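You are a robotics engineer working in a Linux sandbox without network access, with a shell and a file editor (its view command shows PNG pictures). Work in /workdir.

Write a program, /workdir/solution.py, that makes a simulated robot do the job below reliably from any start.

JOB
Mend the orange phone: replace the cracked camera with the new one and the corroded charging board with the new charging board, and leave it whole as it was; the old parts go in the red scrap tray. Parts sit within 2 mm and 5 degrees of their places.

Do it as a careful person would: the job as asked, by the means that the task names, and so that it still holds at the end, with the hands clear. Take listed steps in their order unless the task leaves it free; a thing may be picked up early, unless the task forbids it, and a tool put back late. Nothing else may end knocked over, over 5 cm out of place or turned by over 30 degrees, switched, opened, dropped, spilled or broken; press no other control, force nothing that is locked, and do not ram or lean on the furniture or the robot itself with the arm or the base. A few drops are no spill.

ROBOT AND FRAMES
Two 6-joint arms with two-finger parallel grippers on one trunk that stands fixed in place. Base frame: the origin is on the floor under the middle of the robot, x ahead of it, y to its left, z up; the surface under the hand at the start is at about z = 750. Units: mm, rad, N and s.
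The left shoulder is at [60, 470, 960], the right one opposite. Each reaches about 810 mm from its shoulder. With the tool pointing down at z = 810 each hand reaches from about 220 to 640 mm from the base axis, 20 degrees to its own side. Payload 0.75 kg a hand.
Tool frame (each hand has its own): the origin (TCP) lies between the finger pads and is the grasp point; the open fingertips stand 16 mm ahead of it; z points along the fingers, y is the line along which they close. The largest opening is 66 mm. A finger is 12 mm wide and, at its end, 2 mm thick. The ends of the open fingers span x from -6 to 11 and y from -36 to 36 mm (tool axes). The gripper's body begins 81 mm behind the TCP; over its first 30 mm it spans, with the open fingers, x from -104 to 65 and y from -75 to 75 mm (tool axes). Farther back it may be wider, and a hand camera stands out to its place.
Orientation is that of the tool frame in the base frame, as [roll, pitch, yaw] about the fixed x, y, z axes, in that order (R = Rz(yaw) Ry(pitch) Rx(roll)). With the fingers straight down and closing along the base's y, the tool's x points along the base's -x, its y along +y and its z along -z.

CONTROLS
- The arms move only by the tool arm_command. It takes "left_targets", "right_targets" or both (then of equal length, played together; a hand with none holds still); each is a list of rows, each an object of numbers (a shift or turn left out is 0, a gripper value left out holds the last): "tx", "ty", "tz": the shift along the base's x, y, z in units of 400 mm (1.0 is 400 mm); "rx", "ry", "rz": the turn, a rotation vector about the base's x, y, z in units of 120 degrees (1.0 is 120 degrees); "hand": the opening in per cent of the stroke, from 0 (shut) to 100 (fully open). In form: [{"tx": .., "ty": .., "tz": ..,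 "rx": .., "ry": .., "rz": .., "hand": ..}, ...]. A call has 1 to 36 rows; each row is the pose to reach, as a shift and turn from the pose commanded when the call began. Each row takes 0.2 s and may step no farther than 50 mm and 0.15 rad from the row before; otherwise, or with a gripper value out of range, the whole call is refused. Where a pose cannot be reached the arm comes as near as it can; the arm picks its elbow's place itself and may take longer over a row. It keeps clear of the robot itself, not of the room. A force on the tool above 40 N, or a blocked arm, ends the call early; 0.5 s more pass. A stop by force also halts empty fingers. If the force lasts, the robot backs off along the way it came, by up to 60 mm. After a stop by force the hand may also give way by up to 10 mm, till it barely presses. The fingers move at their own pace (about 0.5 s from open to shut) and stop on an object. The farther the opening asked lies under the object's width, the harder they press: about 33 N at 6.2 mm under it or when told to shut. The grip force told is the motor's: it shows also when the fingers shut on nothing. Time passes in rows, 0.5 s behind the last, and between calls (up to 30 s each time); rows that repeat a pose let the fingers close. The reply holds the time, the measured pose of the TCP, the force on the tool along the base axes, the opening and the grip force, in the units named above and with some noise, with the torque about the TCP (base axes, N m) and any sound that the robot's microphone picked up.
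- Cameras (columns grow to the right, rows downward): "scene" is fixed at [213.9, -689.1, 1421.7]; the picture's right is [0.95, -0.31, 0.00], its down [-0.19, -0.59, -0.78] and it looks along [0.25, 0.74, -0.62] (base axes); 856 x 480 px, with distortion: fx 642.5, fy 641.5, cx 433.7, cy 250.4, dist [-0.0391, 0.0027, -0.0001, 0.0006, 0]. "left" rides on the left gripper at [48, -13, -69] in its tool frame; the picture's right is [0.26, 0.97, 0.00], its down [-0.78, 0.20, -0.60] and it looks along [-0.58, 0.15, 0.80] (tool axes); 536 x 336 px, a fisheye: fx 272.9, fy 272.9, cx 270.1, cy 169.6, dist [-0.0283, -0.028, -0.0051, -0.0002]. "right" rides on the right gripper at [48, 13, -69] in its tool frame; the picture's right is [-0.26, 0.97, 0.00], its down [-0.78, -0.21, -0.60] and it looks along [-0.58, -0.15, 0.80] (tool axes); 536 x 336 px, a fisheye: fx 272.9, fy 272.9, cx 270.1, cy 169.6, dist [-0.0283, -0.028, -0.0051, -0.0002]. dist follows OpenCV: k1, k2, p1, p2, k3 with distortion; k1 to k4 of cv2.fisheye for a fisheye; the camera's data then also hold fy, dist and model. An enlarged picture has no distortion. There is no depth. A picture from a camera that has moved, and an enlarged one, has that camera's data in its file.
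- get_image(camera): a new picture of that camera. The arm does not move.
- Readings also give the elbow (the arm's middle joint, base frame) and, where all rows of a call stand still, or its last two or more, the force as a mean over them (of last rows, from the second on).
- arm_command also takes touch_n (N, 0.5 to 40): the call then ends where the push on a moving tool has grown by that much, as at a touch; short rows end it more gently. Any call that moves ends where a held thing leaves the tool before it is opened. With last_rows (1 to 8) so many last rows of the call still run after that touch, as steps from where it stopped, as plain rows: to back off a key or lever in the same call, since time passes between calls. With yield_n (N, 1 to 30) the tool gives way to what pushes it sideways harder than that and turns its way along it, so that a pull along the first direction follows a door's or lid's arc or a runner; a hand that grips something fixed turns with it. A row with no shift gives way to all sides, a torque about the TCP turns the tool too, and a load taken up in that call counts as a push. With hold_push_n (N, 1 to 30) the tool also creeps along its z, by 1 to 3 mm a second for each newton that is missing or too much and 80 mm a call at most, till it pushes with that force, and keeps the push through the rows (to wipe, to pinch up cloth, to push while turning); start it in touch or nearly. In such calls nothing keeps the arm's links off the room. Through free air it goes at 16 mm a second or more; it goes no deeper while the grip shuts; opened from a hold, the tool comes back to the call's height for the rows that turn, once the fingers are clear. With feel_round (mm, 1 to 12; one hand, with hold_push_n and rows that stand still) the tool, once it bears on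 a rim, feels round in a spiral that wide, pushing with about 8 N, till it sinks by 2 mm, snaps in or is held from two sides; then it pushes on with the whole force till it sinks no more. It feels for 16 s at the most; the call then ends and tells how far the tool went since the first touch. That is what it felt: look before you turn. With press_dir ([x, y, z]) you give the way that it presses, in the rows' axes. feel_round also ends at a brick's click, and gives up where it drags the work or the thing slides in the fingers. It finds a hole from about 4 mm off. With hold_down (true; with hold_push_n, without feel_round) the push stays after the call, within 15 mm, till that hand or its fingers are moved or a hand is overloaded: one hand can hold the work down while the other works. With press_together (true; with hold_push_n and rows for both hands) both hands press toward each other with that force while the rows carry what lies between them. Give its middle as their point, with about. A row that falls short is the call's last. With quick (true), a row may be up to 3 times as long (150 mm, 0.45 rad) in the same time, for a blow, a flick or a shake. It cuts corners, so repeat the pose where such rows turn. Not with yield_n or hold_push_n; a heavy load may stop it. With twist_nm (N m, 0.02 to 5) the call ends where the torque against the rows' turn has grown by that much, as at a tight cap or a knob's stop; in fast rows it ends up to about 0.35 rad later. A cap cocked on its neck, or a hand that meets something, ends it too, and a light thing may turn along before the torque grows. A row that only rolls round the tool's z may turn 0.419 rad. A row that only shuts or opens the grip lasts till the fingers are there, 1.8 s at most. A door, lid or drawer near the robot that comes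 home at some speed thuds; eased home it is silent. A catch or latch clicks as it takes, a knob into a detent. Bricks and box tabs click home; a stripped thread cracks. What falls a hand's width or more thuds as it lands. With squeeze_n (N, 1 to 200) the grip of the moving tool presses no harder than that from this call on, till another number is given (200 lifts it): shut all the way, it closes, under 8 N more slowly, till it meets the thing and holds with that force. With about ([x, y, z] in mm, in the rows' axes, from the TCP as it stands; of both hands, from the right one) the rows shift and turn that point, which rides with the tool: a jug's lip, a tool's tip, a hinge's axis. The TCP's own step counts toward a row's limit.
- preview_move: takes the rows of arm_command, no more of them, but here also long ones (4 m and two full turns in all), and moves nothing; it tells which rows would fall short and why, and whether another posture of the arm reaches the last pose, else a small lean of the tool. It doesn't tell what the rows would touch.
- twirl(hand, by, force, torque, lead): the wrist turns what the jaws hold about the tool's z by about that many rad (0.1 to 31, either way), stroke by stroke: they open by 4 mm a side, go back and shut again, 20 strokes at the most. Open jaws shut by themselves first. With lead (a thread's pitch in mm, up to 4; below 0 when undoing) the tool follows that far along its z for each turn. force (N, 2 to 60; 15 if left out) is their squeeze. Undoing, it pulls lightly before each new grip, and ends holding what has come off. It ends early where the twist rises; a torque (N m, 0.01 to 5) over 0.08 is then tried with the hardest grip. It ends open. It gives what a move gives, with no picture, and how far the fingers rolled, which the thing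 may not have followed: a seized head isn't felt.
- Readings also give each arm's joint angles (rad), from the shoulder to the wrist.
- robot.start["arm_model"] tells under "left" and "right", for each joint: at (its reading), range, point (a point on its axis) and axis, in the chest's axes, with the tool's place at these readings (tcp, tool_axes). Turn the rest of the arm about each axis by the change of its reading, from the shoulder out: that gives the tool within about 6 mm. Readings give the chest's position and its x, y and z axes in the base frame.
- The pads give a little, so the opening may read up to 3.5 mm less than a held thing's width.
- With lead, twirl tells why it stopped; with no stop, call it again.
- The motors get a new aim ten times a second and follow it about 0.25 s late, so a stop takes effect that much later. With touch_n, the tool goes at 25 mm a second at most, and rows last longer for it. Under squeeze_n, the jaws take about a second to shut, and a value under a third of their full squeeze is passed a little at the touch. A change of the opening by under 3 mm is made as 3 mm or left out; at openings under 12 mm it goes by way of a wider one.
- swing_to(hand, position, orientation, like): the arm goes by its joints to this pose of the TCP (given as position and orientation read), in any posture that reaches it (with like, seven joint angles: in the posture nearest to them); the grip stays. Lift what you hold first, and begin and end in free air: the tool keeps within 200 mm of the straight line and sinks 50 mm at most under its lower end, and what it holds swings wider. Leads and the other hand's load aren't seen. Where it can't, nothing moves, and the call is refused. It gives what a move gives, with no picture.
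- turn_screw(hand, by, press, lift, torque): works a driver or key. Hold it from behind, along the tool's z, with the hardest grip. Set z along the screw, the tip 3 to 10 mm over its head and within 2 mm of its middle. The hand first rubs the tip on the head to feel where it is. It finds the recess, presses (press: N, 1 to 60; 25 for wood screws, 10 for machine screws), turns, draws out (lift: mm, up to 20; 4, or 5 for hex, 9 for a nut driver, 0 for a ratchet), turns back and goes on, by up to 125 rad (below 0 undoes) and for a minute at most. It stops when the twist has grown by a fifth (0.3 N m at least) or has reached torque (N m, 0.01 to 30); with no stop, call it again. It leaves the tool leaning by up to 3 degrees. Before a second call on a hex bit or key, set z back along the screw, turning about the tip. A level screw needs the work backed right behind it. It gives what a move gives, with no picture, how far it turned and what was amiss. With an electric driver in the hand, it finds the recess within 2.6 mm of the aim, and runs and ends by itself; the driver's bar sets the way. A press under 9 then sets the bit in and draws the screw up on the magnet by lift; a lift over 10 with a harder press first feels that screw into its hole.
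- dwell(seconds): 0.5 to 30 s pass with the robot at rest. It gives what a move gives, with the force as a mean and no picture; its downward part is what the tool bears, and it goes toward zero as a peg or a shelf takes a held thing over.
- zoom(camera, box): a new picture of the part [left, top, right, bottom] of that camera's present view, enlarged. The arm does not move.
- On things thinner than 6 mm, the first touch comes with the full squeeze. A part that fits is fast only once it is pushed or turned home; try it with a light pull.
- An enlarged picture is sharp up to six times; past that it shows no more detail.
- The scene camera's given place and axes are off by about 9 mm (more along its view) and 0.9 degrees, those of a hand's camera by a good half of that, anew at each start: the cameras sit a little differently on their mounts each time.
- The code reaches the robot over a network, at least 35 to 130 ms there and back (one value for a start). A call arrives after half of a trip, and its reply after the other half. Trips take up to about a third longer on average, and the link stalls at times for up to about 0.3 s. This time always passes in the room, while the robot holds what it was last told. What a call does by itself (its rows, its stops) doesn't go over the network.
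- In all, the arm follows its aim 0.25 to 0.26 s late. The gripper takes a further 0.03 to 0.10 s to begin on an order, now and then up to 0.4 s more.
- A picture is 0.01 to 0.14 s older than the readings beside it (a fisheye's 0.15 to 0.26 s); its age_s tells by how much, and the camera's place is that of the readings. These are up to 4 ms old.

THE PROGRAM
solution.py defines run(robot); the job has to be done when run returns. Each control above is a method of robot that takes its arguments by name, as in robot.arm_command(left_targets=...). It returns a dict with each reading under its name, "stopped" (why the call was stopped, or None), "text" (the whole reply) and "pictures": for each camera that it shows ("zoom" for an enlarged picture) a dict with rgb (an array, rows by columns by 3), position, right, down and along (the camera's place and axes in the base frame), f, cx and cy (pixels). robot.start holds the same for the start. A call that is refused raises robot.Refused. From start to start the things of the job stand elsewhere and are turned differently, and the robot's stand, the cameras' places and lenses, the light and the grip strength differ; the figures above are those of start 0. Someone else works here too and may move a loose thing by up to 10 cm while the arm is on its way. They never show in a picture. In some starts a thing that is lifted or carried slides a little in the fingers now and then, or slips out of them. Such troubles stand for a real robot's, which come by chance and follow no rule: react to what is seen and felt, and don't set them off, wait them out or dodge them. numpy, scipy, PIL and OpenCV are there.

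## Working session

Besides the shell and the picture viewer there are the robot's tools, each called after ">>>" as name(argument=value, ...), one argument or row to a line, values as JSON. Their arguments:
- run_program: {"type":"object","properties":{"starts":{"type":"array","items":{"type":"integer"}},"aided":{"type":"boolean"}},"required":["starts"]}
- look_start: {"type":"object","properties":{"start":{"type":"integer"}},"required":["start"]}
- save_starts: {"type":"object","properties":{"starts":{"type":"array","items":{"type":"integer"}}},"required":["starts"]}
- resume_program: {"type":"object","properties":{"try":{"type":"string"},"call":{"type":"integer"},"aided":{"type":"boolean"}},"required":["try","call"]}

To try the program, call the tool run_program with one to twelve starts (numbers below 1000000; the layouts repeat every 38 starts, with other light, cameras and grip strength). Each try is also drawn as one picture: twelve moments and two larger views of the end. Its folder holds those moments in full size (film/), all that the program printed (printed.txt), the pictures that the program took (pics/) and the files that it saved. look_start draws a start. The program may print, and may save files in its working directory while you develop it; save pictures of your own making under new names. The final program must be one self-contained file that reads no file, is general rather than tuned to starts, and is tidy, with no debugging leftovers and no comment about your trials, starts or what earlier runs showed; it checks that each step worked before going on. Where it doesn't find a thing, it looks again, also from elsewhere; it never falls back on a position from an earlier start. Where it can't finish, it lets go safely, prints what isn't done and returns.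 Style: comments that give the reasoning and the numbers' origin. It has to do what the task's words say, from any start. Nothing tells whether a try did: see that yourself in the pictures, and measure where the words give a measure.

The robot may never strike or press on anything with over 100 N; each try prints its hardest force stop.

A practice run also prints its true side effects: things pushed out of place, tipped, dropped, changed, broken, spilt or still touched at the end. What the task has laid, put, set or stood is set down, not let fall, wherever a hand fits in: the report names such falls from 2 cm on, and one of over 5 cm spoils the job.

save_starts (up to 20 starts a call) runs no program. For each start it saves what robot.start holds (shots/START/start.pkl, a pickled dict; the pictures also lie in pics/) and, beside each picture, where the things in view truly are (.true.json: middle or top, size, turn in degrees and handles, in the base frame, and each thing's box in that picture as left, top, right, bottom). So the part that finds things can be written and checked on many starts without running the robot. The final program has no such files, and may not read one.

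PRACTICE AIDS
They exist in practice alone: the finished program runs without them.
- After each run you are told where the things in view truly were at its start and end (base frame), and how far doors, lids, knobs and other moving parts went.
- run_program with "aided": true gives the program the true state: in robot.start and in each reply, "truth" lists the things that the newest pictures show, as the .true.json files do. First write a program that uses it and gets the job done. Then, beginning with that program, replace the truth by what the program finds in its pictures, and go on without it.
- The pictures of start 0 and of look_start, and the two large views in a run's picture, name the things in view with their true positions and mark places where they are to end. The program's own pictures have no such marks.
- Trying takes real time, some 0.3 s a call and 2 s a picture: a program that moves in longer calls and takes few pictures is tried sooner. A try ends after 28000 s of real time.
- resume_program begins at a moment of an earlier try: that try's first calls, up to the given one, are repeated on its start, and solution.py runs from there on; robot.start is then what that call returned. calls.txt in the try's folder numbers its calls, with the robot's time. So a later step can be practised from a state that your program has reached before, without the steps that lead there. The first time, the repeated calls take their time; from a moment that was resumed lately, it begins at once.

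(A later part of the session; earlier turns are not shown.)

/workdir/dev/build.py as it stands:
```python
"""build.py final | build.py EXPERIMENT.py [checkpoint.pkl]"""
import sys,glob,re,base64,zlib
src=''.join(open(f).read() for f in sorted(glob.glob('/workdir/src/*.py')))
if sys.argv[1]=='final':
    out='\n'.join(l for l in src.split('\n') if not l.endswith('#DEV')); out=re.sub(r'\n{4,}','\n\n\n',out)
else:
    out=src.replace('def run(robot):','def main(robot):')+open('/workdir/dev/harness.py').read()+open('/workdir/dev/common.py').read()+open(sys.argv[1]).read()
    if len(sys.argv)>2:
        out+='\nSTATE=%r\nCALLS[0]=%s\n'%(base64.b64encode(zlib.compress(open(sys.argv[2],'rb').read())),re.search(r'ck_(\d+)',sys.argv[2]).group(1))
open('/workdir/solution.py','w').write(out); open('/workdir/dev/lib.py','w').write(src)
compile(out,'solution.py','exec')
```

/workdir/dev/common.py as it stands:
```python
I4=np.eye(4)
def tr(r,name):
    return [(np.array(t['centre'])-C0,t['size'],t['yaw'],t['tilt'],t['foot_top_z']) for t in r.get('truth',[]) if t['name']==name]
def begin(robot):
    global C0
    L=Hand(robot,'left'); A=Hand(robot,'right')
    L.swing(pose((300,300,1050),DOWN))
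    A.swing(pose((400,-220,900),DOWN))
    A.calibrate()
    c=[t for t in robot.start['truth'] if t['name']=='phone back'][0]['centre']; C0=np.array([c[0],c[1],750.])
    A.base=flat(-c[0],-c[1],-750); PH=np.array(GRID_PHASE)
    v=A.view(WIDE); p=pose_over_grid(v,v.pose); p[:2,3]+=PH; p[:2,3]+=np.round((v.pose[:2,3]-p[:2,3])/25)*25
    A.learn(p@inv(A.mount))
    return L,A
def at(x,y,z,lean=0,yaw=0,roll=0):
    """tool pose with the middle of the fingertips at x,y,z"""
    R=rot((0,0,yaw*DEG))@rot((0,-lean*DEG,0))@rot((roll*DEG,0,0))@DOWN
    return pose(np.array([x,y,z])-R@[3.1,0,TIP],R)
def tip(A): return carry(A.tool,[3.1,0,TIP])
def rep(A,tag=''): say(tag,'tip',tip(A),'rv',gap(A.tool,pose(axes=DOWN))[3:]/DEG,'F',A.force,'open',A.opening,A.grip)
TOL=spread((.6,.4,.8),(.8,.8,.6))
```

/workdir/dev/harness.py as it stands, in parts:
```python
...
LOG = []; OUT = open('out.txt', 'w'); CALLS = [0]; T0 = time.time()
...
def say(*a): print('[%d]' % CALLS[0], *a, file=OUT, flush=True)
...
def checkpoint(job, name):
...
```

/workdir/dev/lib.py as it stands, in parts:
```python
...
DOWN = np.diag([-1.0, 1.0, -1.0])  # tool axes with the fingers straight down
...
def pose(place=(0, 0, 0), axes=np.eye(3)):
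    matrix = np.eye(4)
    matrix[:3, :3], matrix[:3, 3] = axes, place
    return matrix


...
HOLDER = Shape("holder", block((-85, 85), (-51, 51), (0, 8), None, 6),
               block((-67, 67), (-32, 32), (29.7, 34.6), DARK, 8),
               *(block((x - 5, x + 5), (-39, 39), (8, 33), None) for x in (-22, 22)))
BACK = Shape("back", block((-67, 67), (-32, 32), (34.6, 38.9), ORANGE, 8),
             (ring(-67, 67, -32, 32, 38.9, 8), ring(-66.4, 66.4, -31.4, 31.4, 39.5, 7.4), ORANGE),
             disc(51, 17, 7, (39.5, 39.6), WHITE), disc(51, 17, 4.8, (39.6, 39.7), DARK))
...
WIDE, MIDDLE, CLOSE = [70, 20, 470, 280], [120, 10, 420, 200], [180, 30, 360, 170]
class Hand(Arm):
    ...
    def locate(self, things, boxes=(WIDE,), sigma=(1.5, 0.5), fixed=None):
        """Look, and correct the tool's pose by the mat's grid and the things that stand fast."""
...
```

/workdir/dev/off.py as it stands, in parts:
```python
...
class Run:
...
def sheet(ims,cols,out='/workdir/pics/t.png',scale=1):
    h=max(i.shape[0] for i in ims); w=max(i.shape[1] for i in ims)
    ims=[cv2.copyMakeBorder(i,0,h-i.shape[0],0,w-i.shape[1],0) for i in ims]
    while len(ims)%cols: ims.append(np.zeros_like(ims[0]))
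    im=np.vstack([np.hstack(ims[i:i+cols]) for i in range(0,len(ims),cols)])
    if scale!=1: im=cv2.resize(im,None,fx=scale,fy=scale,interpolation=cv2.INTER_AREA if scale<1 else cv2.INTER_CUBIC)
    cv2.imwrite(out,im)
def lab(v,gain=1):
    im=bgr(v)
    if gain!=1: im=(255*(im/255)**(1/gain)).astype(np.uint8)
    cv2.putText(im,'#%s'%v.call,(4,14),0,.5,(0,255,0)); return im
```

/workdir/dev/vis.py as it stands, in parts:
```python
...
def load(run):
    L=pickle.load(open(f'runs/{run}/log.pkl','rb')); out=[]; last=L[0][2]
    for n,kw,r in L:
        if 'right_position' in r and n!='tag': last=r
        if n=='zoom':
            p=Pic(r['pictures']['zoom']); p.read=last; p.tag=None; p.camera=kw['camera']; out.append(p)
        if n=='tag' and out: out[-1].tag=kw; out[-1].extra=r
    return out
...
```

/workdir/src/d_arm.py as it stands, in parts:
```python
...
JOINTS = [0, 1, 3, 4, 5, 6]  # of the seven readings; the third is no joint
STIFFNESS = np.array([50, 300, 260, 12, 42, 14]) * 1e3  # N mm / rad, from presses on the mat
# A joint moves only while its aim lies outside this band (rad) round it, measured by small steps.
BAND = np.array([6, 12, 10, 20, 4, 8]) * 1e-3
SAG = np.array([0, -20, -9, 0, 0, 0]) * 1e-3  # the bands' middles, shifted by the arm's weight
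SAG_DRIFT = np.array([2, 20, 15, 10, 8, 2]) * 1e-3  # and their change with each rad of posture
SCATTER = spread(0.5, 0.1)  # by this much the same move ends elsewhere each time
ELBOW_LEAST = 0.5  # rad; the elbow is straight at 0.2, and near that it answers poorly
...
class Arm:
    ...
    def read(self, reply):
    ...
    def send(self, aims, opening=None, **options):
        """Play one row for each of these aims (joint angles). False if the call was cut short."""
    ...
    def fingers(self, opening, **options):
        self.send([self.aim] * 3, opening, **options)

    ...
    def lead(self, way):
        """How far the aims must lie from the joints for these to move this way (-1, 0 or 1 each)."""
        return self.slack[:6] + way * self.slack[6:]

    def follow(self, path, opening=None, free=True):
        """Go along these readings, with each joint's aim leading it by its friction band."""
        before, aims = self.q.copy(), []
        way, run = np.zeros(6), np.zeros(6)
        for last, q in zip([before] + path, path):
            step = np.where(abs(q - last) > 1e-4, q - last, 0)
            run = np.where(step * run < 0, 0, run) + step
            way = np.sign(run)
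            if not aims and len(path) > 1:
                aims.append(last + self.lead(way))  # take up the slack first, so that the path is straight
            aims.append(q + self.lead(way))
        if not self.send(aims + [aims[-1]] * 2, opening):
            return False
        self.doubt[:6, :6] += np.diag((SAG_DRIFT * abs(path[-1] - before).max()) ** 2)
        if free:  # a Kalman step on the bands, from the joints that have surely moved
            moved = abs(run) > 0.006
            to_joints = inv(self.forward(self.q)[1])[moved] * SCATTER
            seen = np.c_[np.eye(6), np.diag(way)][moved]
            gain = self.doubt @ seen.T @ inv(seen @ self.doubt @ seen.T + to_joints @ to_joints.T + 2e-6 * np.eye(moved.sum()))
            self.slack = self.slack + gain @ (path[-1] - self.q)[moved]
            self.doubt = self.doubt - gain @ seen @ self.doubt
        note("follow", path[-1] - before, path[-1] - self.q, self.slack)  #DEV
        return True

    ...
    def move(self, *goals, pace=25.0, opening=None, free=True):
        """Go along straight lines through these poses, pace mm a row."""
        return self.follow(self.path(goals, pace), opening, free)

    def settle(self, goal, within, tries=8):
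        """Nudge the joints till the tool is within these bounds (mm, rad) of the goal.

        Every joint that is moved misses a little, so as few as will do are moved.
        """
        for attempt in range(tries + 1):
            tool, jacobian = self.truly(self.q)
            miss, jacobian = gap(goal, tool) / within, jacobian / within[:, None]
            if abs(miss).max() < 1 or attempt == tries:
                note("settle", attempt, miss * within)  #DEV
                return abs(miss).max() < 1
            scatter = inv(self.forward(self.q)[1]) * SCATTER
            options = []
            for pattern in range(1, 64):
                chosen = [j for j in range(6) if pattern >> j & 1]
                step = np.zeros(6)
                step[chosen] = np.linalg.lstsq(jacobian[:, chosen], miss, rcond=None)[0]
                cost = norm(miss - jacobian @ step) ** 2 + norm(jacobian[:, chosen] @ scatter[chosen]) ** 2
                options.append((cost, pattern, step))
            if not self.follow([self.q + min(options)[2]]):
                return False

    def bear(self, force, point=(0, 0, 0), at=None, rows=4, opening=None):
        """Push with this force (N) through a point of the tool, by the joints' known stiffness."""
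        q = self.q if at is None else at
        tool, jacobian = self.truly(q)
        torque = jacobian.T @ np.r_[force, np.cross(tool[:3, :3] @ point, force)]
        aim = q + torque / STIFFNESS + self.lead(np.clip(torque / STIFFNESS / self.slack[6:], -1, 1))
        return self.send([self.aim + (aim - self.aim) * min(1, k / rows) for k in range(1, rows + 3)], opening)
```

View /workdir/pics/t.png

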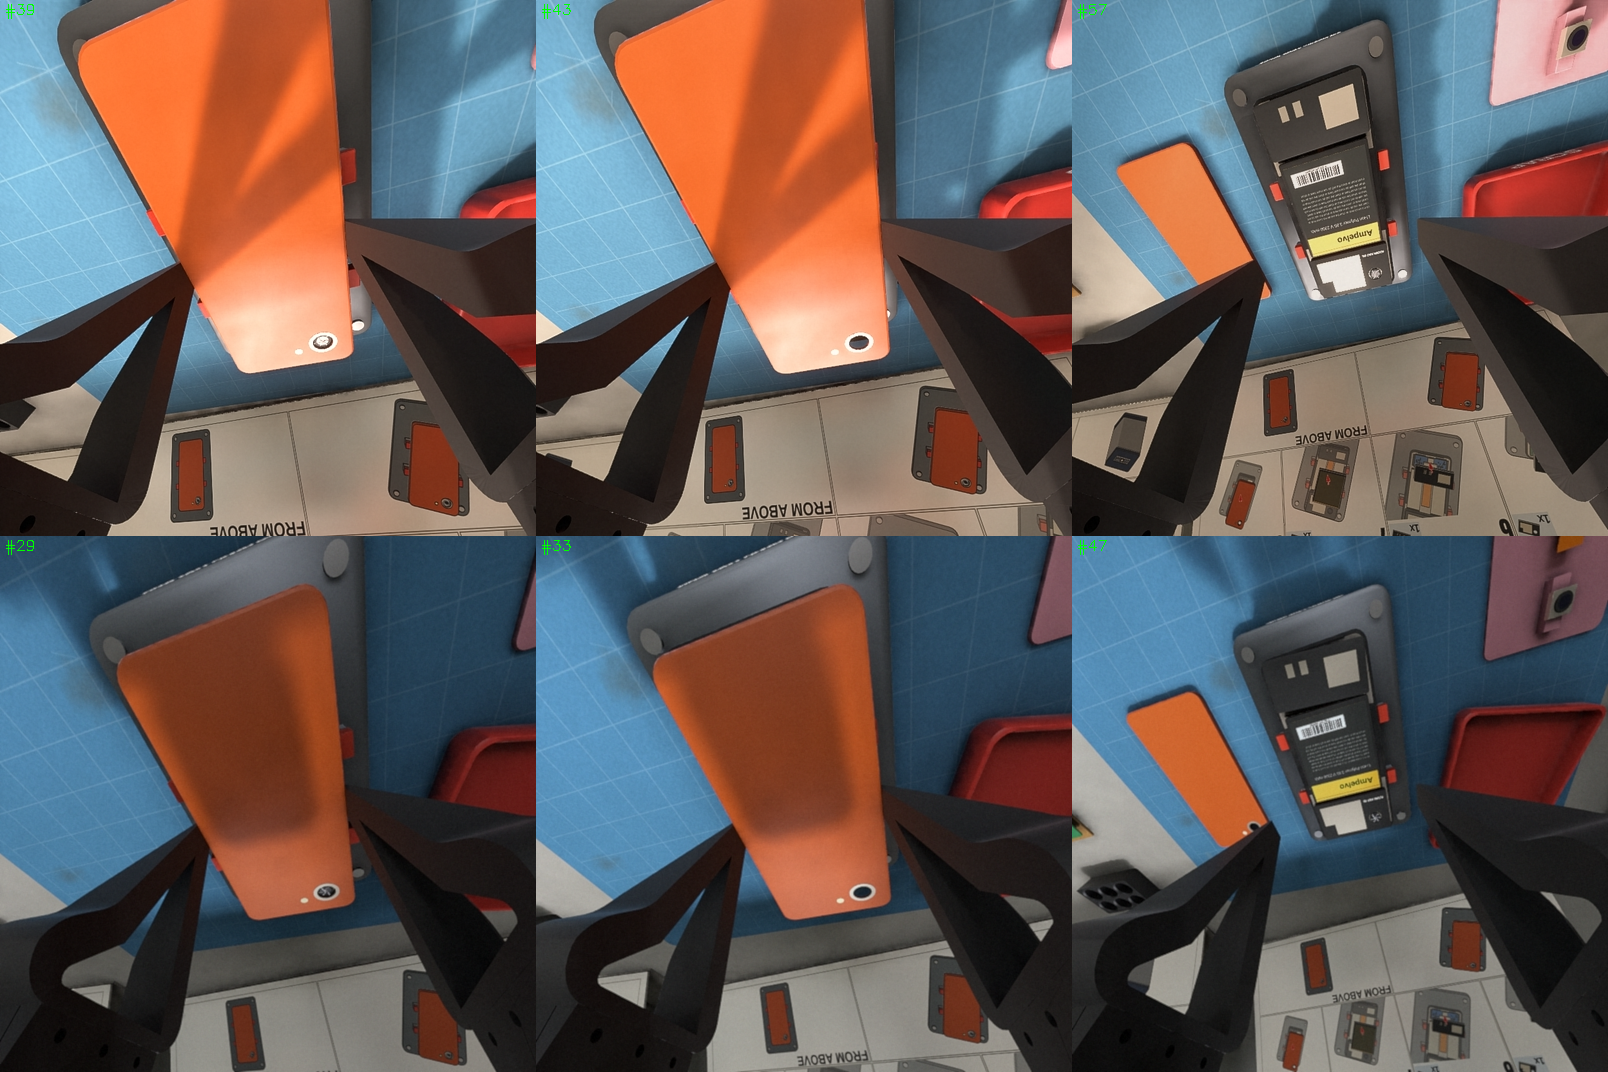

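```bash
cd /workdir; cat > dev/t.py <<'E'
from off import *
np.set_printoptions(precision=1)
for r in ('009_start0','009_start1'):
  R=Run(r)
  for e in R.L:
    if e[0]=='follow' and (e[1]<17 or 24<e[1]<37 or e[1]>47): print(e[1],'step',e[2][0]*1e3,'lag',e[2][1]*1e3,'c',e[2][2][:6]*1e3,'b',e[2][2][6:]*1e3)
import json
for i in range(20):
    T=json.load(open(f'shots/{i}/pics/000_scene.true.json'))['things']
    print(i,[(t['centre'][:2],t['yaw']) for n in('phone back','scrap tray') for t in T if t['name']==n],end='; ')
E
python3 dev/t.py
```

```text
10 step [  69.   205.9 -261.    93.1   22.8   67.5] lag [ -5.3  -3.    5.5 -16.9  -3.7  -8.6] c [ -0.7 -21.9  -5.9  -7.4  -1.9  -0.6] b [ 3.9 11.8  9.5  9.7  3.8  4.6]
12 step [  -7.3  239.5 -347.9   22.3  151.4  -57.2] lag [ 1.6  2.4 -3.7 -3.2  0.6 -0.9] c [ -0.2 -20.2  -8.2  -9.4  -1.9  -0.8] b [ 3.5 11.8  9.6  9.2  3.9  5.2]
14 step [  3.8  54.1   3.6  -4.6 -54.1  12.8] lag [ 0.5 -0.4 -4.4 16.7  1.7  1.7] c [ -0.2 -20.6  -8.2  -9.3  -1.4  -0.6] b [ 3.5 11.8  9.6  9.2  3.6  5.6]
16 step [ 1.9 13.3 -6.8 17.1 -6.5  0.8] lag [ 1.9 -0.1 -1.3 -0.3  4.6 -0.6] c [ -0.2 -20.7  -8.   -9.4  -0.2  -0.6] b [ 3.5 11.8  9.6  9.2  3.1  5.6]
25 step [ 0.  -1.1 -0.7 12.4 -1.1  0. ] lag [ 0.8 -1.7  4.4  0.3 -3.8 -0.3] c [ -0.3 -19.8 -10.3  -8.2   1.   -0.6] b [ 3.6 11.8  9.7  9.3  3.   5.7]
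26 step [ 0.   0.   0.   2.1  0.  -2. ] lag [-0.2 -0.3  1.   2.2 -0.9 -0.3] c [ -0.3 -19.8 -10.3  -8.2   1.   -0.6] b [ 3.6 11.8  9.7  9.3  3.   5.7]
27 step [  2.3   7.5   9.3  -4.6 -17.7   5.3] lag [ 1.7  6.8 -3.1  9.  -3.9  3.6] c [ -0.3 -19.8 -10.3  -8.2   1.   -0.6] b [ 3.6 11.8  9.7  9.3  3.   5.7]
28 step [ 1.8 -4.  -7.6  9.4 11.4  2.6] lag [-0.1 -3.7  8.7  4.1 -5.5  0.1] c [ -0.3 -20.2  -9.2  -7.6   0.4  -0.7] b [ 3.6 11.8  9.7  9.4  3.   5.7]
29 step [ 0.  -2.2  9.3  3.7 -7.5  0. ] lag [-0.5 -1.6 -8.4  0.9  7.3  1.2] c [ -0.3 -19.9 -10.6  -7.6   1.3  -0.7] b [ 3.6 11.8  8.9  9.4  2.7  5.7]
30 step [ 0.  -1.4 -8.7  0.   7.8  2.5] lag [ 0.6 -0.3  4.9  5.7 -4.5  2.8] c [ -0.3 -20.  -10.2  -7.6   0.9  -0.7] b [ 3.6 11.8  8.9  9.4  2.6  5.7]
31 step [ 0.  -0.3  4.7  6.8 -4.6  0. ] lag [ 0.  -1.4  0.7 -2.2 -1.6  0. ] c [ -0.3 -20.  -10.2  -7.9   0.9  -0.7] b [ 3.6 11.8  8.9  9.4  2.6  5.7]
32 step [ -0.1   7.8   5.1  -2.3 -15.3   2.7] lag [ -0.6   6.1  -0.8  10.  -12.3   1.5] c [ -0.3 -20.  -10.2  -7.9   0.9  -0.7] b [ 3.6 11.8  8.9  9.4  2.6  5.7]
33 step [-0.4 -4.7 -5.3 10.3  3.   0.5] lag [ 0.2 -1.3 -3.2 -0.2 -0.7  1.5] c [ -0.3 -20.  -10.2  -7.9   0.9  -0.7] b [ 3.6 11.8  8.9  9.4  2.6  5.7]
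34 step [ 0.   0.2 -2.5  0.  -3.   0. ] lag [-0.2  1.3 -3.1  7.   6.5 -0.6] c [ -0.3 -20.  -10.2  -7.9   0.9  -0.7] b [ 3.6 11.8  8.9  9.4  2.6  5.7]
35 step [0.  0.  0.  5.5 0.  0. ] lag [ 0.2 -0.7  0.9  1.4 -3.4  0.2] c [ -0.3 -20.  -10.2  -7.9   0.9  -0.7] b [ 3.6 11.8  8.9  9.4  2.6  5.7]
36 step [  0.1  10.    1.6   2.4 -10.    2. ] lag [-0.7 -2.6 -2.   2.4 -1.5 -4.4] c [ -0.3 -20.  -10.2  -7.9   0.9  -0.7] b [ 3.6 11.8  8.9  9.4  2.6  5.7]
48 step [ -5.   42.1 -24.2  36.7 -11.1 -41.3] lag [-1.3 -1.   2.  -5.   6.1 -0.7] c [  0.5 -19.3 -13.4   1.4  -0.9  -1. ] b [ 3.4 13.9  8.7  4.3  2.4  6.5]
49 step [-1.4  5.4  1.8 -5.  -0.2 -0.9] lag [-2.4 -4.4  0.5  4.8  2.1  5.2] c [  0.5 -19.3 -13.4   1.4  -0.9  -1. ] b [ 3.4 13.9  8.7  4.3  2.4  6.5]
50 step [-2.4 -0.1  0.3  4.8 -2.1  5.1] lag [-1.5 -0.4 -2.4 -4.1  8.6  2.1] c [  0.5 -19.3 -13.4   1.4  -0.9  -1. ] b [ 3.4 13.9  8.7  4.3  2.4  6.5]
51 step [-1.5  3.9 -2.6 -4.1  4.4  2. ] lag [-2.1 -1.7  6.1  3.3 -2.4 -5.5] c [  0.5 -19.3 -13.4   1.4  -0.9  -1. ] b [ 3.4 13.9  8.7  4.3  2.4  6.5]
52 step [-2.1  0.5  6.   3.4 -4.5 -5.5] lag [-0.7  0.3  3.  -1.8  1.2  3.3] c [  0.5 -19.3 -13.4   1.4  -0.9  -1. ] b [ 3.4 13.9  8.7  4.3  2.4  6.5]
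54 step [   1.3 -121.9  -11.8   -7.   136.4    9.8] lag [-0.8  0.4  4.1  6.4  0.4 -6. ] c [  0.3 -18.8 -11.3   3.5  -0.5  -1.8] b [ 3.4 13.6  8.1  3.5  2.4  6. ]
56 step [ 185.1  182.7 -515.7    7.5  335.9  183. ] lag [-2.6  1.7 -9.8 -9.   5.4 -3.4] c [ -0.7 -18.8 -17.5  -3.4   2.   -2.6] b [ 3.  13.6  8.2  1.5  2.5  5.6]
10 step [ -34.2  256.8 -344.1  -23.4   52.8   47.2] lag [-0.2 -0.3  1.7 17.1 -4.1 -5.2] c [  0.1 -19.8  -8.5   7.   -2.6  -0.4] b [ 5.7 12.   9.9 11.6  3.8  5.9]
12 step [  29.1  251.2 -374.4   40.3  160.6  -13.5] lag [ -3.7   0.7  -3.8 -17.9   4.    2. ] c [ -1.1 -20.2  -9.8  -2.8  -0.8   0. ] b [ 4.4 12.  10.   4.2  3.9  5.2]
14 step [ -3.   37.8  30.6 -25.6 -61.2  17.5] lag [ 0.8 -7.8  6.8  4.2 -5.   1. ] c [ -1.2 -23.7  -7.8  -1.   -2.3   0.2] b [ 4.4 12.   9.2  2.6  3.8  5.5]
16 step [ -0.    4.8   6.1   4.9 -17.6  -1.1] lag [ 0.3 -0.3 -3.9 -1.9 -1.1 -0.9] c [ -1.2 -23.2  -8.9  -1.   -2.5   0.2] b [ 4.4 12.   8.6  2.6  4.1  5.5]
25 step [ 0.  -1.2  7.7  0.  -6.2  0. ] lag [-0.5 -0.7 -1.5  0.8  1.8 -0.8] c [ -1.2 -23.1  -8.9  -1.   -2.    0.2] b [ 4.4 12.   8.   2.6  3.5  5.5]
26 step [ -0.1   6.7   5.7  -1.9 -14.    1.2] lag [-0.3 -8.   3.6  0.2 -4.1 -3.6] c [ -1.2 -23.1  -8.9  -1.   -2.    0.2] b [ 4.4 12.   8.   2.6  3.5  5.5]
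34 step [ -5.7 -41.1 -51.6  13.2 104.  -18.5] lag [  0.3  -6.8  18.9   1.3 -14.5  -0.7] c [ -1.2 -23.2  -6.3  -0.6  -3.9   0.1] b [ 4.4 11.4  7.2  2.9  2.9  5.6]
36 step [-193.2 -161.8  527.6  -18.  -384.4 -153.4] lag [ 5.1  5.6 -5.8  0.   7.2  1.5] c [  0.5 -18.9  -9.4   0.2   0.2   0.1] b [ 3.4 11.5  7.   2.9  2.7  5.8]
0 [([450.0, -94.0], -90.0), ([520.0, 51.0], -90.0)]; 1 [([500.0, -144.0], -90.0), ([565.0, -16.0], 78.0)]; 2 [([450.0, -94.0], -90.0), ([520.0, 51.0], -90.0)]; 3 [([500.0, -94.0], -90.0), ([590.0, 43.0], -172.0)]; 4 [([450.0, -194.0], -90.0), ([520.0, -49.0], -90.0)]; 5 [([450.0, -194.0], -90.0), ([549.0, -87.0], -125.0)]; 6 [([450.0, -194.0], -90.0), ([549.0, -90.0], -129.0)]; 7 [([450.0, -94.0], -90.0), ([490.0, 45.0], 161.0)]; 8 [([450.0, -94.0], -90.0), ([520.0, 51.0], -90.0)]; 9 [([450.0, -94.0], -90.0), ([520.0, 51.0], -90.0)]; 10 [([450.0, -94.0], -90.0), ([520.0, 51.0], -90.0)]; 11 [([450.0, -144.0], -90.0), ([520.0, 1.0], -90.0)]; 12 [([500.0, -144.0], -90.0), ([570.0, 1.0], -90.0)]; 13 [([500.0, -144.0], -90.0)]; 14 [([450.0, -94.0], -90.0), ([520.0, 51.0], -90.0)]; 15 [([450.0, -94.0], -90.0), ([520.0, 51.0], -90.0)]; 16 [([450.0, -94.0], -90.0), ([520.0, 51.0], -90.0)]; 17 [([450.0, -94.0], -90.0), ([483.0, 50.0], 10.0)]; 18 [([450.0, -94.0], -90.0), ([501.0, 53.0], -66.0)]; 19 [([450.0, -94.0], -90.0), ([498.0, 35.0], -165.0)]; 
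```

```bash
cd /workdir; python3 - <<'E'
s=open('/workdir/src/d_arm.py').read()
a=s.index("        before, aims = self.q.copy(), []"); b=s.index("        self.doubt[:6, :6]")
s=s[:a]+'''        before, aims = self.q.copy(), []
        last = ([before] + path)[-2]
        path = path[:-1] + [path[-1] + share * (last - path[-1]) for share in (0.35, 0.12, 0)]  # ease in
        idle = np.ptp([before] + path, axis=0) < least  # such a joint is best left where it sticks
        way, run = np.zeros(6), np.zeros(6)
        for last, q in zip([before] + path, path):
            run = np.where((q - last) * run < 0, 0, run) + (q - last) * ~idle
            way = np.sign(run)
            if not aims:
                aims.append(last + self.lead(way))  # take up the slack first, so that the path is straight
            aims.append(q + self.lead(way))
        if not self.send(aims + [aims[-1]], opening):
            return False
'''+s[b:]
s=s.replace("def follow(self, path, opening=None, free=True):","def follow(self, path, opening=None, free=True, least=IDLE):")
s=s.replace("self.follow([self.q + min(options)[2]])","self.follow([self.q + min(options)[2]], least=1e-4)")
s=s.replace("SCATTER = spread","IDLE = np.array([1, 1, 1.5, 3, 1, 5]) * 1e-3  # rad, each worth about half a millimetre\nSCATTER = spread")
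s=s.replace("STIFFNESS = np.array([50, 300, 260, 12, 42, 14])","STIFFNESS = np.array([45, 280, 240, 11, 39, 12])")
s=s.replace("BAND = np.array([6, 12, 10, 20, 4, 8])","BAND = np.array([5, 12, 9, 14, 3.5, 6])")
open('/workdir/src/d_arm.py','w').write(s)
E
cat >> dev/common.py <<'E'
def truth(name):
    for e in LOG[::-1]:
        if e[0] in ('zoom','get_image') and isinstance(e[2],dict):
            t=tr(e[2],name)
            if t: return t[0]
def survey(A,T,tag,poses,boxes=(WIDE,MIDDLE)):
    say('SURVEY',tag); A.fingers(66)
    for p in poses:
        try: A.move(p)
        except Trouble: say('unreachable'); continue
        A.locate(T,boxes,sigma=(3,1))
def take(A,T,name,width,tz,off=(0,0),top=None):
    A.move(at(0,0,75)); A.locate(T,sigma=(3,1)); c,size,yaw,tilt,_=truth(name); say('TAKE',name,c,yaw,tilt)
    x,y=c[:2]+off; yaw+=90
    A.move(at(x,y,50,yaw=yaw),opening=min(66,width+6)); A.locate(T,sigma=(3,1))
    for k in range(4):
        A.move(at(x,y,42,yaw=yaw)); A.settle(at(x,y,42,yaw=yaw),TOL); rep(A,'above')
        A.move(at(x,y,tz,yaw=yaw),pace=2,free=False); rep(A,'down')
        if tip(A)[2]<tz+1: break
        A.move(at(x,y,tz-1,yaw=yaw),pace=2,free=False); rep(A,'down')
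        if tip(A)[2]<tz+1: break
    A.locate(T,(WIDE,MIDDLE)); rep(A,'before grip')
    A.fingers(0); rep(A,'grip'); A.locate(T,(WIDE,MIDDLE))
    q=A.q.copy(); z=tip(A)[2]
    for f in (2,4,6,9,12,16,20):
        A.bear(np.array([0,0,f]),at=q,rows=2); rep(A,'pull %d'%f)
        if tip(A)[2]>z+3: break
    A.move(at(x,y,60,yaw=yaw),pace=10); rep(A,'up'); A.locate(T,(WIDE,MIDDLE)); say(truth(name))
def lay(A,T,name,x,y,width):
    A.move(at(x,y,60),at(x,y,15)); A.locate(T,sigma=(3,1)); c=truth(name)
    A.move(at(x,y,max(0.3,tip(A)[2]-(c[4][0]-750)-.5)),pace=3,free=False); rep(A,'lower')
    A.fingers(min(66,width+8)); A.move(at(x,y,60)); A.locate(T,sigma=(3,1)); say(truth(name))
E
cat > dev/x2.py <<'E'
def experiment(robot):
    L,A=begin(robot)
    T=[(HOLDER,I4),(BACK,I4)]
    A.move(pose((-20,-40,120),DOWN)); A.locate(T,sigma=(6,1.5))
    A.move(pose((0,0,95),DOWN)); A.locate(T,sigma=(3,1))
    V=[at(-35,0,55),at(20,0,60,lean=-20),at(55,0,60,lean=-10),at(30,15,60,yaw=70),at(-35,15,60,yaw=70),at(-35,-15,60,yaw=-75),at(35,-15,60,yaw=-75),at(0,0,80)]
    survey(A,T,'closed',V,(WIDE,))
    T=[(HOLDER,I4)]
    take(A,T,'phone back',64,35.8); lay(A,T,'phone back',0,-115,64)
    A.move(at(0,0,70)); survey(A,T,'open',V)
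    checkpoint(A,'open')
    take(A,T,'slim battery',54,35.3); lay(A,T,'slim battery',-120,-115,54)
    take(A,T,'speaker housing',58,35.3); lay(A,T,'speaker housing',-130,-20,58)
    take(A,T,'mainboard cover',58,35.3); lay(A,T,'mainboard cover',110,-115,58)
    A.move(at(0,0,70)); survey(A,T,'bare',V)
    checkpoint(A,'bare')
E
python3 dev/build.py dev/x2.py
```

```text
(no output)
```

>>> run_program(
  starts=[4,11],
  aided=true,
)

```text
start 4: the program ran to its end; ended at 225 s after 183 calls; force stops 0; side effects: none; picture: runs/010_start4/film.png
truly, at the start (base frame, mm): phone chassis middle [450.0, -194.0, 782.0], turned -90.0 degrees; new camera middle [401.0, -49.0, 764.0], turned -90.0 degrees; new charging board middle [339.0, -49.0, 763.0], turned -90.0 degrees; phone back middle [450.0, -194.0, 786.0], turned -90.0 degrees; red scrap tray top [520.0, -49.0, 754.0], turned -90.0 degrees; cleaning caddy middle [450.0, 147.0, 761.0], turned -90.0 degrees; scrap tray middle [520.0, -49.0, 760.0], turned -90.0 degrees; battery cell middle [325.0, -455.0, 763.0], turned -90.0 degrees; battery cell middle [325.0, -489.0, 763.0], turned -90.0 degrees; contact plate middle [440.0, -500.0, 762.0], turned -90.0 degrees; battery cell middle [325.0, -523.0, 763.0], turned -90.0 degrees; cell spacer middle [545.0, -500.0, 760.0], turned -90.0 degrees; leaflet middle [712.0, -216.0, 883.0], turned -88.0 degrees; battery cell middle [325.0, -557.0, 763.0], turned -90.0 degrees; battery cell middle [325.0, -591.0, 763.0], turned -90.0 degrees; battery cell middle [325.0, -625.0, 763.0], turned -90.0 degrees
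truly, at the end (base frame, mm): phone chassis middle [450.0, -194.0, 782.0], turned -90.0 degrees; new camera middle [401.0, -49.0, 764.0], turned -90.0 degrees; new charging board middle [339.0, -49.0, 763.0], turned -90.0 degrees; mainboard cover middle [561.0, -309.0, 753.0], turned -90.0 degrees; speaker housing middle [321.0, -213.0, 753.0], turned -90.0 degrees; slim battery middle [329.0, -308.0, 752.0], turned -90.0 degrees; phone back middle [451.0, -310.0, 753.0], turned -90.0 degrees; cracked camera middle [501.0, -177.0, 786.0], turned -90.0 degrees; corroded charging board middle [428.0, -194.0, 785.0], turned -90.0 degrees; red scrap tray top [520.0, -49.0, 754.0], turned -90.0 degrees; scrap tray middle [520.0, -49.0, 760.0], turned -90.0 degrees; leaflet middle [712.0, -216.0, 883.0], turned -88.0 degrees; battery cell middle [325.0, -455.0, 763.0], turned -90.0 degrees; contact plate middle [440.0, -500.0, 762.0], turned -90.0 degrees; cell spacer middle [545.0, -500.0, 760.0], turned -90.0 degrees; battery cell middle [325.0, -489.0, 763.0], turned -90.0 degrees

start 11: the program ran to its end; ended at 235 s after 185 calls; force stops 0; side effects: none; picture: runs/010_start11/film.png
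truly, at the start (base frame, mm): phone chassis middle [450.0, -144.0, 782.0], turned -90.0 degrees; new camera middle [401.0, 1.0, 764.0], turned -90.0 degrees; new charging board middle [338.0, 0.0, 763.0], turned -87.0 degrees; phone back middle [450.0, -144.0, 786.0], turned -90.0 degrees; cracked camera middle [501.0, -127.0, 786.0], turned -90.0 degrees; red scrap tray top [520.0, 1.0, 754.0], turned -90.0 degrees; contact plate middle [440.0, -450.0, 762.0], turned -90.0 degrees; battery cell middle [325.0, -405.0, 763.0], turned -90.0 degrees; battery cell middle [325.0, -439.0, 763.0], turned -90.0 degrees; cell spacer middle [545.0, -450.0, 760.0], turned -90.0 degrees; battery cell middle [325.0, -473.0, 763.0], turned -90.0 degrees; battery cell middle [325.0, -507.0, 763.0], turned -90.0 degrees; battery cell middle [325.0, -541.0, 763.0], turned -90.0 degrees; cleaning caddy middle [450.0, 197.0, 761.0], turned -90.0 degrees; scrap tray middle [520.0, 1.0, 760.0], turned -90.0 degrees; battery cell middle [325.0, -575.0, 763.0], turned -90.0 degrees
truly, at the end (base frame, mm): phone chassis middle [450.0, -144.0, 782.0], turned -90.0 degrees; new camera middle [401.0, 1.0, 764.0], turned -90.0 degrees; new charging board middle [338.0, 0.0, 763.0], turned -87.0 degrees; mainboard cover middle [558.0, -259.0, 753.0], turned -90.0 degrees; speaker housing middle [320.0, -162.0, 753.0], turned -90.0 degrees; slim battery middle [328.0, -260.0, 752.0], turned -90.0 degrees; phone back middle [454.0, -258.0, 753.0], turned -90.0 degrees; cracked camera middle [501.0, -127.0, 786.0], turned -90.0 degrees; corroded charging board middle [428.0, -144.0, 785.0], turned -90.0 degrees; red scrap tray top [520.0, 1.0, 754.0], turned -90.0 degrees; scrap tray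 middle [520.0, 1.0, 760.0], turned -90.0 degrees; leaflet middle [760.0, -120.0, 883.0], turned -90.0 degrees; battery cell middle [325.0, -405.0, 763.0], turned -90.0 degrees; contact plate middle [440.0, -450.0, 762.0], turned -90.0 degrees; cell spacer middle [545.0, -450.0, 760.0], turned -90.0 degrees; battery cell middle [325.0, -439.0, 763.0], turned -90.0 degrees
```

```bash
cd /workdir; grep -v located runs/010_start4/out.txt | cut -c1-150;  grep -v 'located\|settle\|above\|pull' runs/010_start11/out.txt | cut -c1-150
```

```text
[8] mount [ 47.28  11.22 -69.19] [ 0.32 -0.28  0.19] 0.9694444444444444 [0.16 0.19 0.14] [0.09 0.13 0.07]
[13] SURVEY closed
[32] TAKE phone back [ 0.  0. 36.] -90.0 0
[39]       settle 4 [-0.09 -0.38  0.21] [-0.08 -0.02  0.  ]
[39] above tip [ 0.09  0.41 41.79] rv [ 0.08  0.02 -0.  ] F [-0.3 -1.1 -0.6] open 66.0 0.1
[40] down tip [-0.64 -0.16 35.19] rv [ 0.07  0.01 -0.02] F [0.8 0.9 2.7] open 66.0 0.0
[42] before grip tip [-0.65 -0.39 35.43] rv [ 0.19  0.02 -0.01] F [0.8 0.9 2.7] open 66.0 0.0
[43] grip tip [-0.74  0.05 35.34] rv [ 0.31  0.01 -0.01] F [-0.1  0.4  3.1] open 62.9 27.7
[46]    TEXT None ['heard: pop']
[46] pull 2 tip [-0.26  0.48 37.44] rv [ 0.28  0.01 -0.05] F [ 2.4  1.6 -1.6] open 62.9 27.9
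[47] pull 4 tip [-0.28  0.35 37.83] rv [ 0.17  0.02 -0.05] F [-3.3 -3.2 -3.9] open 62.9 28.2
[48] pull 6 tip [-0.26  0.68 38.04] rv [ 0.28  0.01 -0.05] F [ 2.6  1.5 -5.4] open 62.9 27.9
[49]    TEXT None ['heard: pop']
[49] pull 9 tip [ 1.98  2.84 43.94] rv [ 0.7  -0.59  0.08] F [ 1.8  1.4 -4. ] open 62.9 28.3
[50] up tip [ 1.47  0.85 60.81] rv [ 0.15 -0.54  0.29] F [ 1.5  0.7 -5.4] open 62.9 27.8
[52] (array([ 2.,  0., 62.]), [64.0, 134.0, 6.0], -90.0, 1, [808.0, 816.0])
[55] lower tip [   0.27 -115.28    2.68] rv [-0.18 -0.14 -0.07] F [-3.  -0.7  3.7] open 62.9 28.6
[58] (array([   1., -116.,    3.]), [64.0, 134.0, 6.0], -90.0, 0, [750.0, 756.0])
[59] SURVEY open
[84] CHECKPOINT open
[86] TAKE slim battery [-5.  0. 36.] -90.0 0
[91]       settle 2 [-0.42 -0.1  -0.44] [ 0.04 -0.11 -0.23]
[91] above tip [-4.61  0.08 42.44] rv [-0.04  0.11  0.23] F [-0.5 -0.2 -0.4] open 60.1 0.1
[92] down tip [-4.46 -0.19 35.14] rv [-0.04  0.22  0.22] F [-0.9 -0.3  3.6] open 60.1 0.1
[94] before grip tip [-4.5  -0.11 35.03] rv [-0.09  0.27  0.18] F [-0.9 -0.3  3.6] open 60.1 0.1
[95] grip tip [-4.14  0.27 34.91] rv [-0.16  0.05  0.06] F [-0.5 -0.9  4.1] open 52.9 27.8
[98]    TEXT None ['heard: pop']
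[98] pull 2 tip [-3.93  0.75 36.73] rv [-0.37  0.2   0.18] F [-4.8 -3.2 -2.7] open 52.9 27.9
[99] pull 4 tip [-3.72  1.08 36.94] rv [-0.26  0.19  0.18] F [ 2.4  2.2 -3.6] open 52.9 28.4
[100] pull 6 tip [-3.08  1.18 37.53] rv [-0.26  0.07  0.18] F [ 2.8  1.3 -6.1] open 52.9 28.4
[101] pull 9 tip [ 1.54  4.19 44.74] rv [ 0.46 -1.07  0.19] F [ 2.3  1.7 -4.8] open 52.9 27.8
[102] up tip [-5.15 -0.52 59.99] rv [ 0.08 -0.11  0.04] F [ 8.6  7.8 -4.6] open 52.9 28.1
[104] (array([-6., -1., 61.]), [54.0, 62.0, 5.0], -90.0, 0, [808.0, 814.0])
[107] lower tip [-119.52 -114.14    1.47] rv [ 0.16 -0.06  0.18] F [-0.7  0.6  4.9] open 52.9 29.0
[110] (array([-121., -114.,    2.]), [54.0, 62.0, 5.0], -90.0, 0, [750.0, 755.0])
[112] TAKE speaker housing [-51.   0.  37.] -90.0 0
[115]       settle 0 [-0.59  0.39 -0.53] [ 0.14 -0.08  0.11]
[115] above tip [-50.43  -0.43  42.54] rv [-0.14  0.08 -0.11] F [1.6 0.  2.7] open 61.9 0.1
[116] down tip [-51.62   0.52  35.63] rv [-0.15  0.07  0.05] F [ 1. -1.  3.] open 61.9 0.0
[118] before grip tip [-51.04   0.99  35.55] rv [-0.42  0.46  0.15] F [ 1. -1.  3.] open 61.9 0.0
[119] grip tip [-51.15   0.75  35.24] rv [-0.53  0.47  0.27] F [-0.3 -1.9  3. ] open 57.2 28.0
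[122] pull 2 tip [-50.7    0.22  35.21] rv [-0.73  0.54  0.25] F [ 1.3  1.6 -3.7] open 57.2 27.7
[123] pull 4 tip [-50.1    0.83  36.71] rv [-0.73  0.54  0.26] F [ 4.6  4.9 -3.8] open 57.2 27.8
[124] pull 6 tip [-47.1    3.32  41.92] rv [-0.1  -0.31  0.26] F [ 2.2  2.3 -4.1] open 57.2 28.2
[125] up tip [-50.33  -1.26  61.28] rv [ 0.02 -0.31 -0.11] F [ 7.3  6.2 -4.1] open 57.2 28.1
[127] (array([-50.,  -2.,  63.]), [58.0, 26.0, 5.0], -91.0, 1, [810.0, 816.0])
[130] lower tip [-129.33  -19.16    1.85] rv [ 0.3  -0.32  0.04] F [-5.3 -3.4  3.3] open 57.2 28.0
[133] (array([-129.,  -19.,    3.]), [58.0, 26.0, 5.0], -90.0, 0, [750.0, 755.0])
[135] TAKE mainboard cover [46.  0. 36.] -90.0 0
[138]       settle 0 [-0.31  0.05  0.45] [-0.31  0.22 -0.09]
[138] above tip [46.37  0.04 41.53] rv [ 0.31 -0.22  0.09] F [ 1.8 -0.9  3. ] open 66.0 0.0
[139] down tip [47.49  2.24 36.83] rv [ 0.42 -0.28  0.09] F [-5.4 -3.6  3.2] open 66.0 0.0
[140] down tip [45.72  1.06 32.82] rv [ 0.2  -0.09  0.08] F [2.6 0.7 2.9] open 66.0 0.0
[142] before grip tip [45.6   0.92 32.67] rv [ 0.26 -0.01  0.08] F [2.6 0.7 2.9] open 66.0 0.0
[143] grip tip [45.75 -0.25 32.56] rv [0.04 0.12 0.08] F [-3.8 -2.4  2.1] open 56.9 27.8
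[146]    TEXT None ['heard: pop']
[146] pull 2 tip [46.03  0.34 33.47] rv [ 0.2  -0.06  0.05] F [ 7.6  4.  -0.3] open 56.9 28.0
[147] pull 4 tip [45.99  0.54 34.47] rv [0.15 0.06 0.06] F [-3.7 -2.5 -4.4] open 56.9 27.9
[148] pull 6 tip [51.32  4.04 40.79] rv [ 0.92 -1.2   0.06] F [ 7.2  4.6 -3.6] open 56.9 27.5
[149] up tip [46.18  0.67 58.99] rv [ 0.12  0.08 -0.  ] F [-0.1 -0.5 -4.5] open 56.9 28.1
[151] (array([46.,  0., 62.]), [58.0, 36.0, 5.0], -90.0, 0, [810.0, 815.0])
[154] lower tip [ 110.76 -114.63    1.08] rv [-0.05 -0.17  0.19] F [0.5 0.9 3. ] open 56.9 28.5
[157] (array([ 111., -115.,    3.]), [58.0, 36.0, 5.0], -90.0, 0, [750.0, 755.0])
[158] SURVEY bare
[183] CHECKPOINT bare
[183] real time 221
[8] mount [ 43.97  16.19 -56.57] [-0.07  0.34  0.26] 0.9708333333333333 [0.11 0.14 0.11] [0.08 0.12 0.06]
[13] SURVEY closed
[32] TAKE phone back [ 0.  0. 36.] -90.0 0
[36] down tip [-0.93 -0.08 35.27] rv [0.07 0.08 0.03] F [1.5 1.2 3. ] open 65.9 0.1
[38] before grip tip [-0.93 -0.25 35.33] rv [0.13 0.06 0.06] F [1.5 1.2 3. ] open 65.9 0.1
[39] grip tip [-1.04  0.05 34.83] rv [0.13 0.06 0.06] F [-1.2  0.   4.1] open 63.0 28.1
[42]    TEXT None ['heard: pop']
[45] up tip [-0.1   0.19 60.38] rv [ 0.02 -0.16  0.21] F [ 1.1  0.5 -4.9] open 63.0 28.7
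[47] (array([ 1.,  0., 62.]), [64.0, 134.0, 6.0], -90.0, 0, [808.0, 815.0])
[50] lower tip [   2.62 -113.49    3.08] rv [ 0.19 -0.26  0.25] F [-4.4 -2.1  2.7] open 63.0 27.3
[53] (array([   4., -114.,    3.]), [64.0, 134.0, 6.0], -90.0, 0, [750.0, 756.0])
[54] SURVEY open
[79] CHECKPOINT open
[81] TAKE slim battery [-5.  0. 36.] -90.0 0
[85] down tip [-5.39 -0.21 35.48] rv [-0.16 -0.07  0.15] F [0.9 1.8 3.2] open 60.1 0.1
[87] before grip tip [-5.07  0.17 35.55] rv [-0.31 -0.06  0.23] F [0.9 1.8 3.2] open 60.1 0.1
[88] grip tip [-5.17  0.53 35.24] rv [-0.14 -0.12  0.12] F [-0.8  0.7  5.5] open 52.9 28.0
[92]    TEXT None ['heard: pop']
[95] up tip [-4.35  0.62 60.6 ] rv [ 0.21 -0.34 -0.04] F [ 3.2  2.5 -4.5] open 52.9 28.3
[97] (array([-5.,  0., 61.]), [54.0, 62.0, 5.0], -90.0, 0, [809.0, 814.0])
[100] lower tip [-121.46 -116.1     1.52] rv [0.07 0.08 0.23] F [-0.4 -0.6  5.3] open 52.9 27.6
[103] (array([-122., -116.,    2.]), [54.0, 62.0, 5.0], -90.0, 0, [750.0, 755.0])
[105] TAKE speaker housing [-51.   0.  36.] -90.0 0
[109] down tip [-49.99   1.17  35.74] rv [ 0.28 -0.12  0.11] F [-2.1 -2.7  2.7] open 61.9 0.1
[111] before grip tip [-50.48   1.24  37.65] rv [-0.38 -0.46  0.19] F [-2.1 -2.7  2.7] open 61.9 0.1
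[112] grip tip [-50.41   0.18  37.37] rv [-0.55 -0.34  0.07] F [-5.6 -4.7  3.6] open 57.1 28.1
[116]    TEXT None ['heard: pop']
[120] up tip [-50.81   0.35  59.95] rv [ 0.14 -0.08  0.11] F [ 8.1  8.4 -3.4] open 57.1 28.1
[122] (array([-51.,   0.,  58.]), [58.0, 26.0, 5.0], -90.0, 1, [805.0, 811.0])
[125] lower tip [-130.37  -17.79    2.97] rv [ 0.53 -0.07  0.1 ] F [-4.7 -4.3  5.5] open 57.1 28.1
[128] (array([-130.,  -18.,    3.]), [58.0, 26.0, 5.0], -90.0, 0, [750.0, 755.0])
[130] TAKE mainboard cover [46.  0. 36.] -90.0 0
[142] down tip [46.18  0.73 34.99] rv [ 0.24 -0.35 -0.01] F [1.9 1.3 2.6] open 65.9 0.1
[144] before grip tip [46.33  0.53 35.15] rv [ 0.23 -0.3   0.04] F [1.9 1.3 2.6] open 65.9 0.1
[145] grip tip [46.28  0.01 34.96] rv [ 0.18 -0.13 -0.08] F [-6.  -4.3  2. ] open 56.9 28.0
[148]    TEXT None ['heard: pop']
[151] up tip [46.01 -0.09 59.4 ] rv [ 0.06  0.01 -0.01] F [ 2.5  0.4 -4.4] open 56.9 28.1
[153] (array([46.,  0., 60.]), [58.0, 36.0, 5.0], -90.0, 0, [808.0, 813.0])
[156] lower tip [ 108.56 -114.43    1.95] rv [ 0.09  0.01 -0.3 ] F [-2.  -0.8  3.9] open 56.9 28.3
[159] (array([ 108., -115.,    3.]), [58.0, 36.0, 5.0], -90.0, 0, [750.0, 755.0])
[160] SURVEY bare
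[185] CHECKPOINT bare
[185] real time 232
```

```bash
cd /workdir; cat > dev/t.py <<'E'
from off import *
R=Run('010_start4'); 
print([k for k in R.views if k>158])
sheet([lab(R.views[i],1.3) for i in (162,165,168,171,174,180)],3)
E
python3 dev/t.py
```

```text
[161, 162, 164, 165, 167, 168, 170, 171, 173, 174, 176, 177, 179, 180, 182, 183]
```

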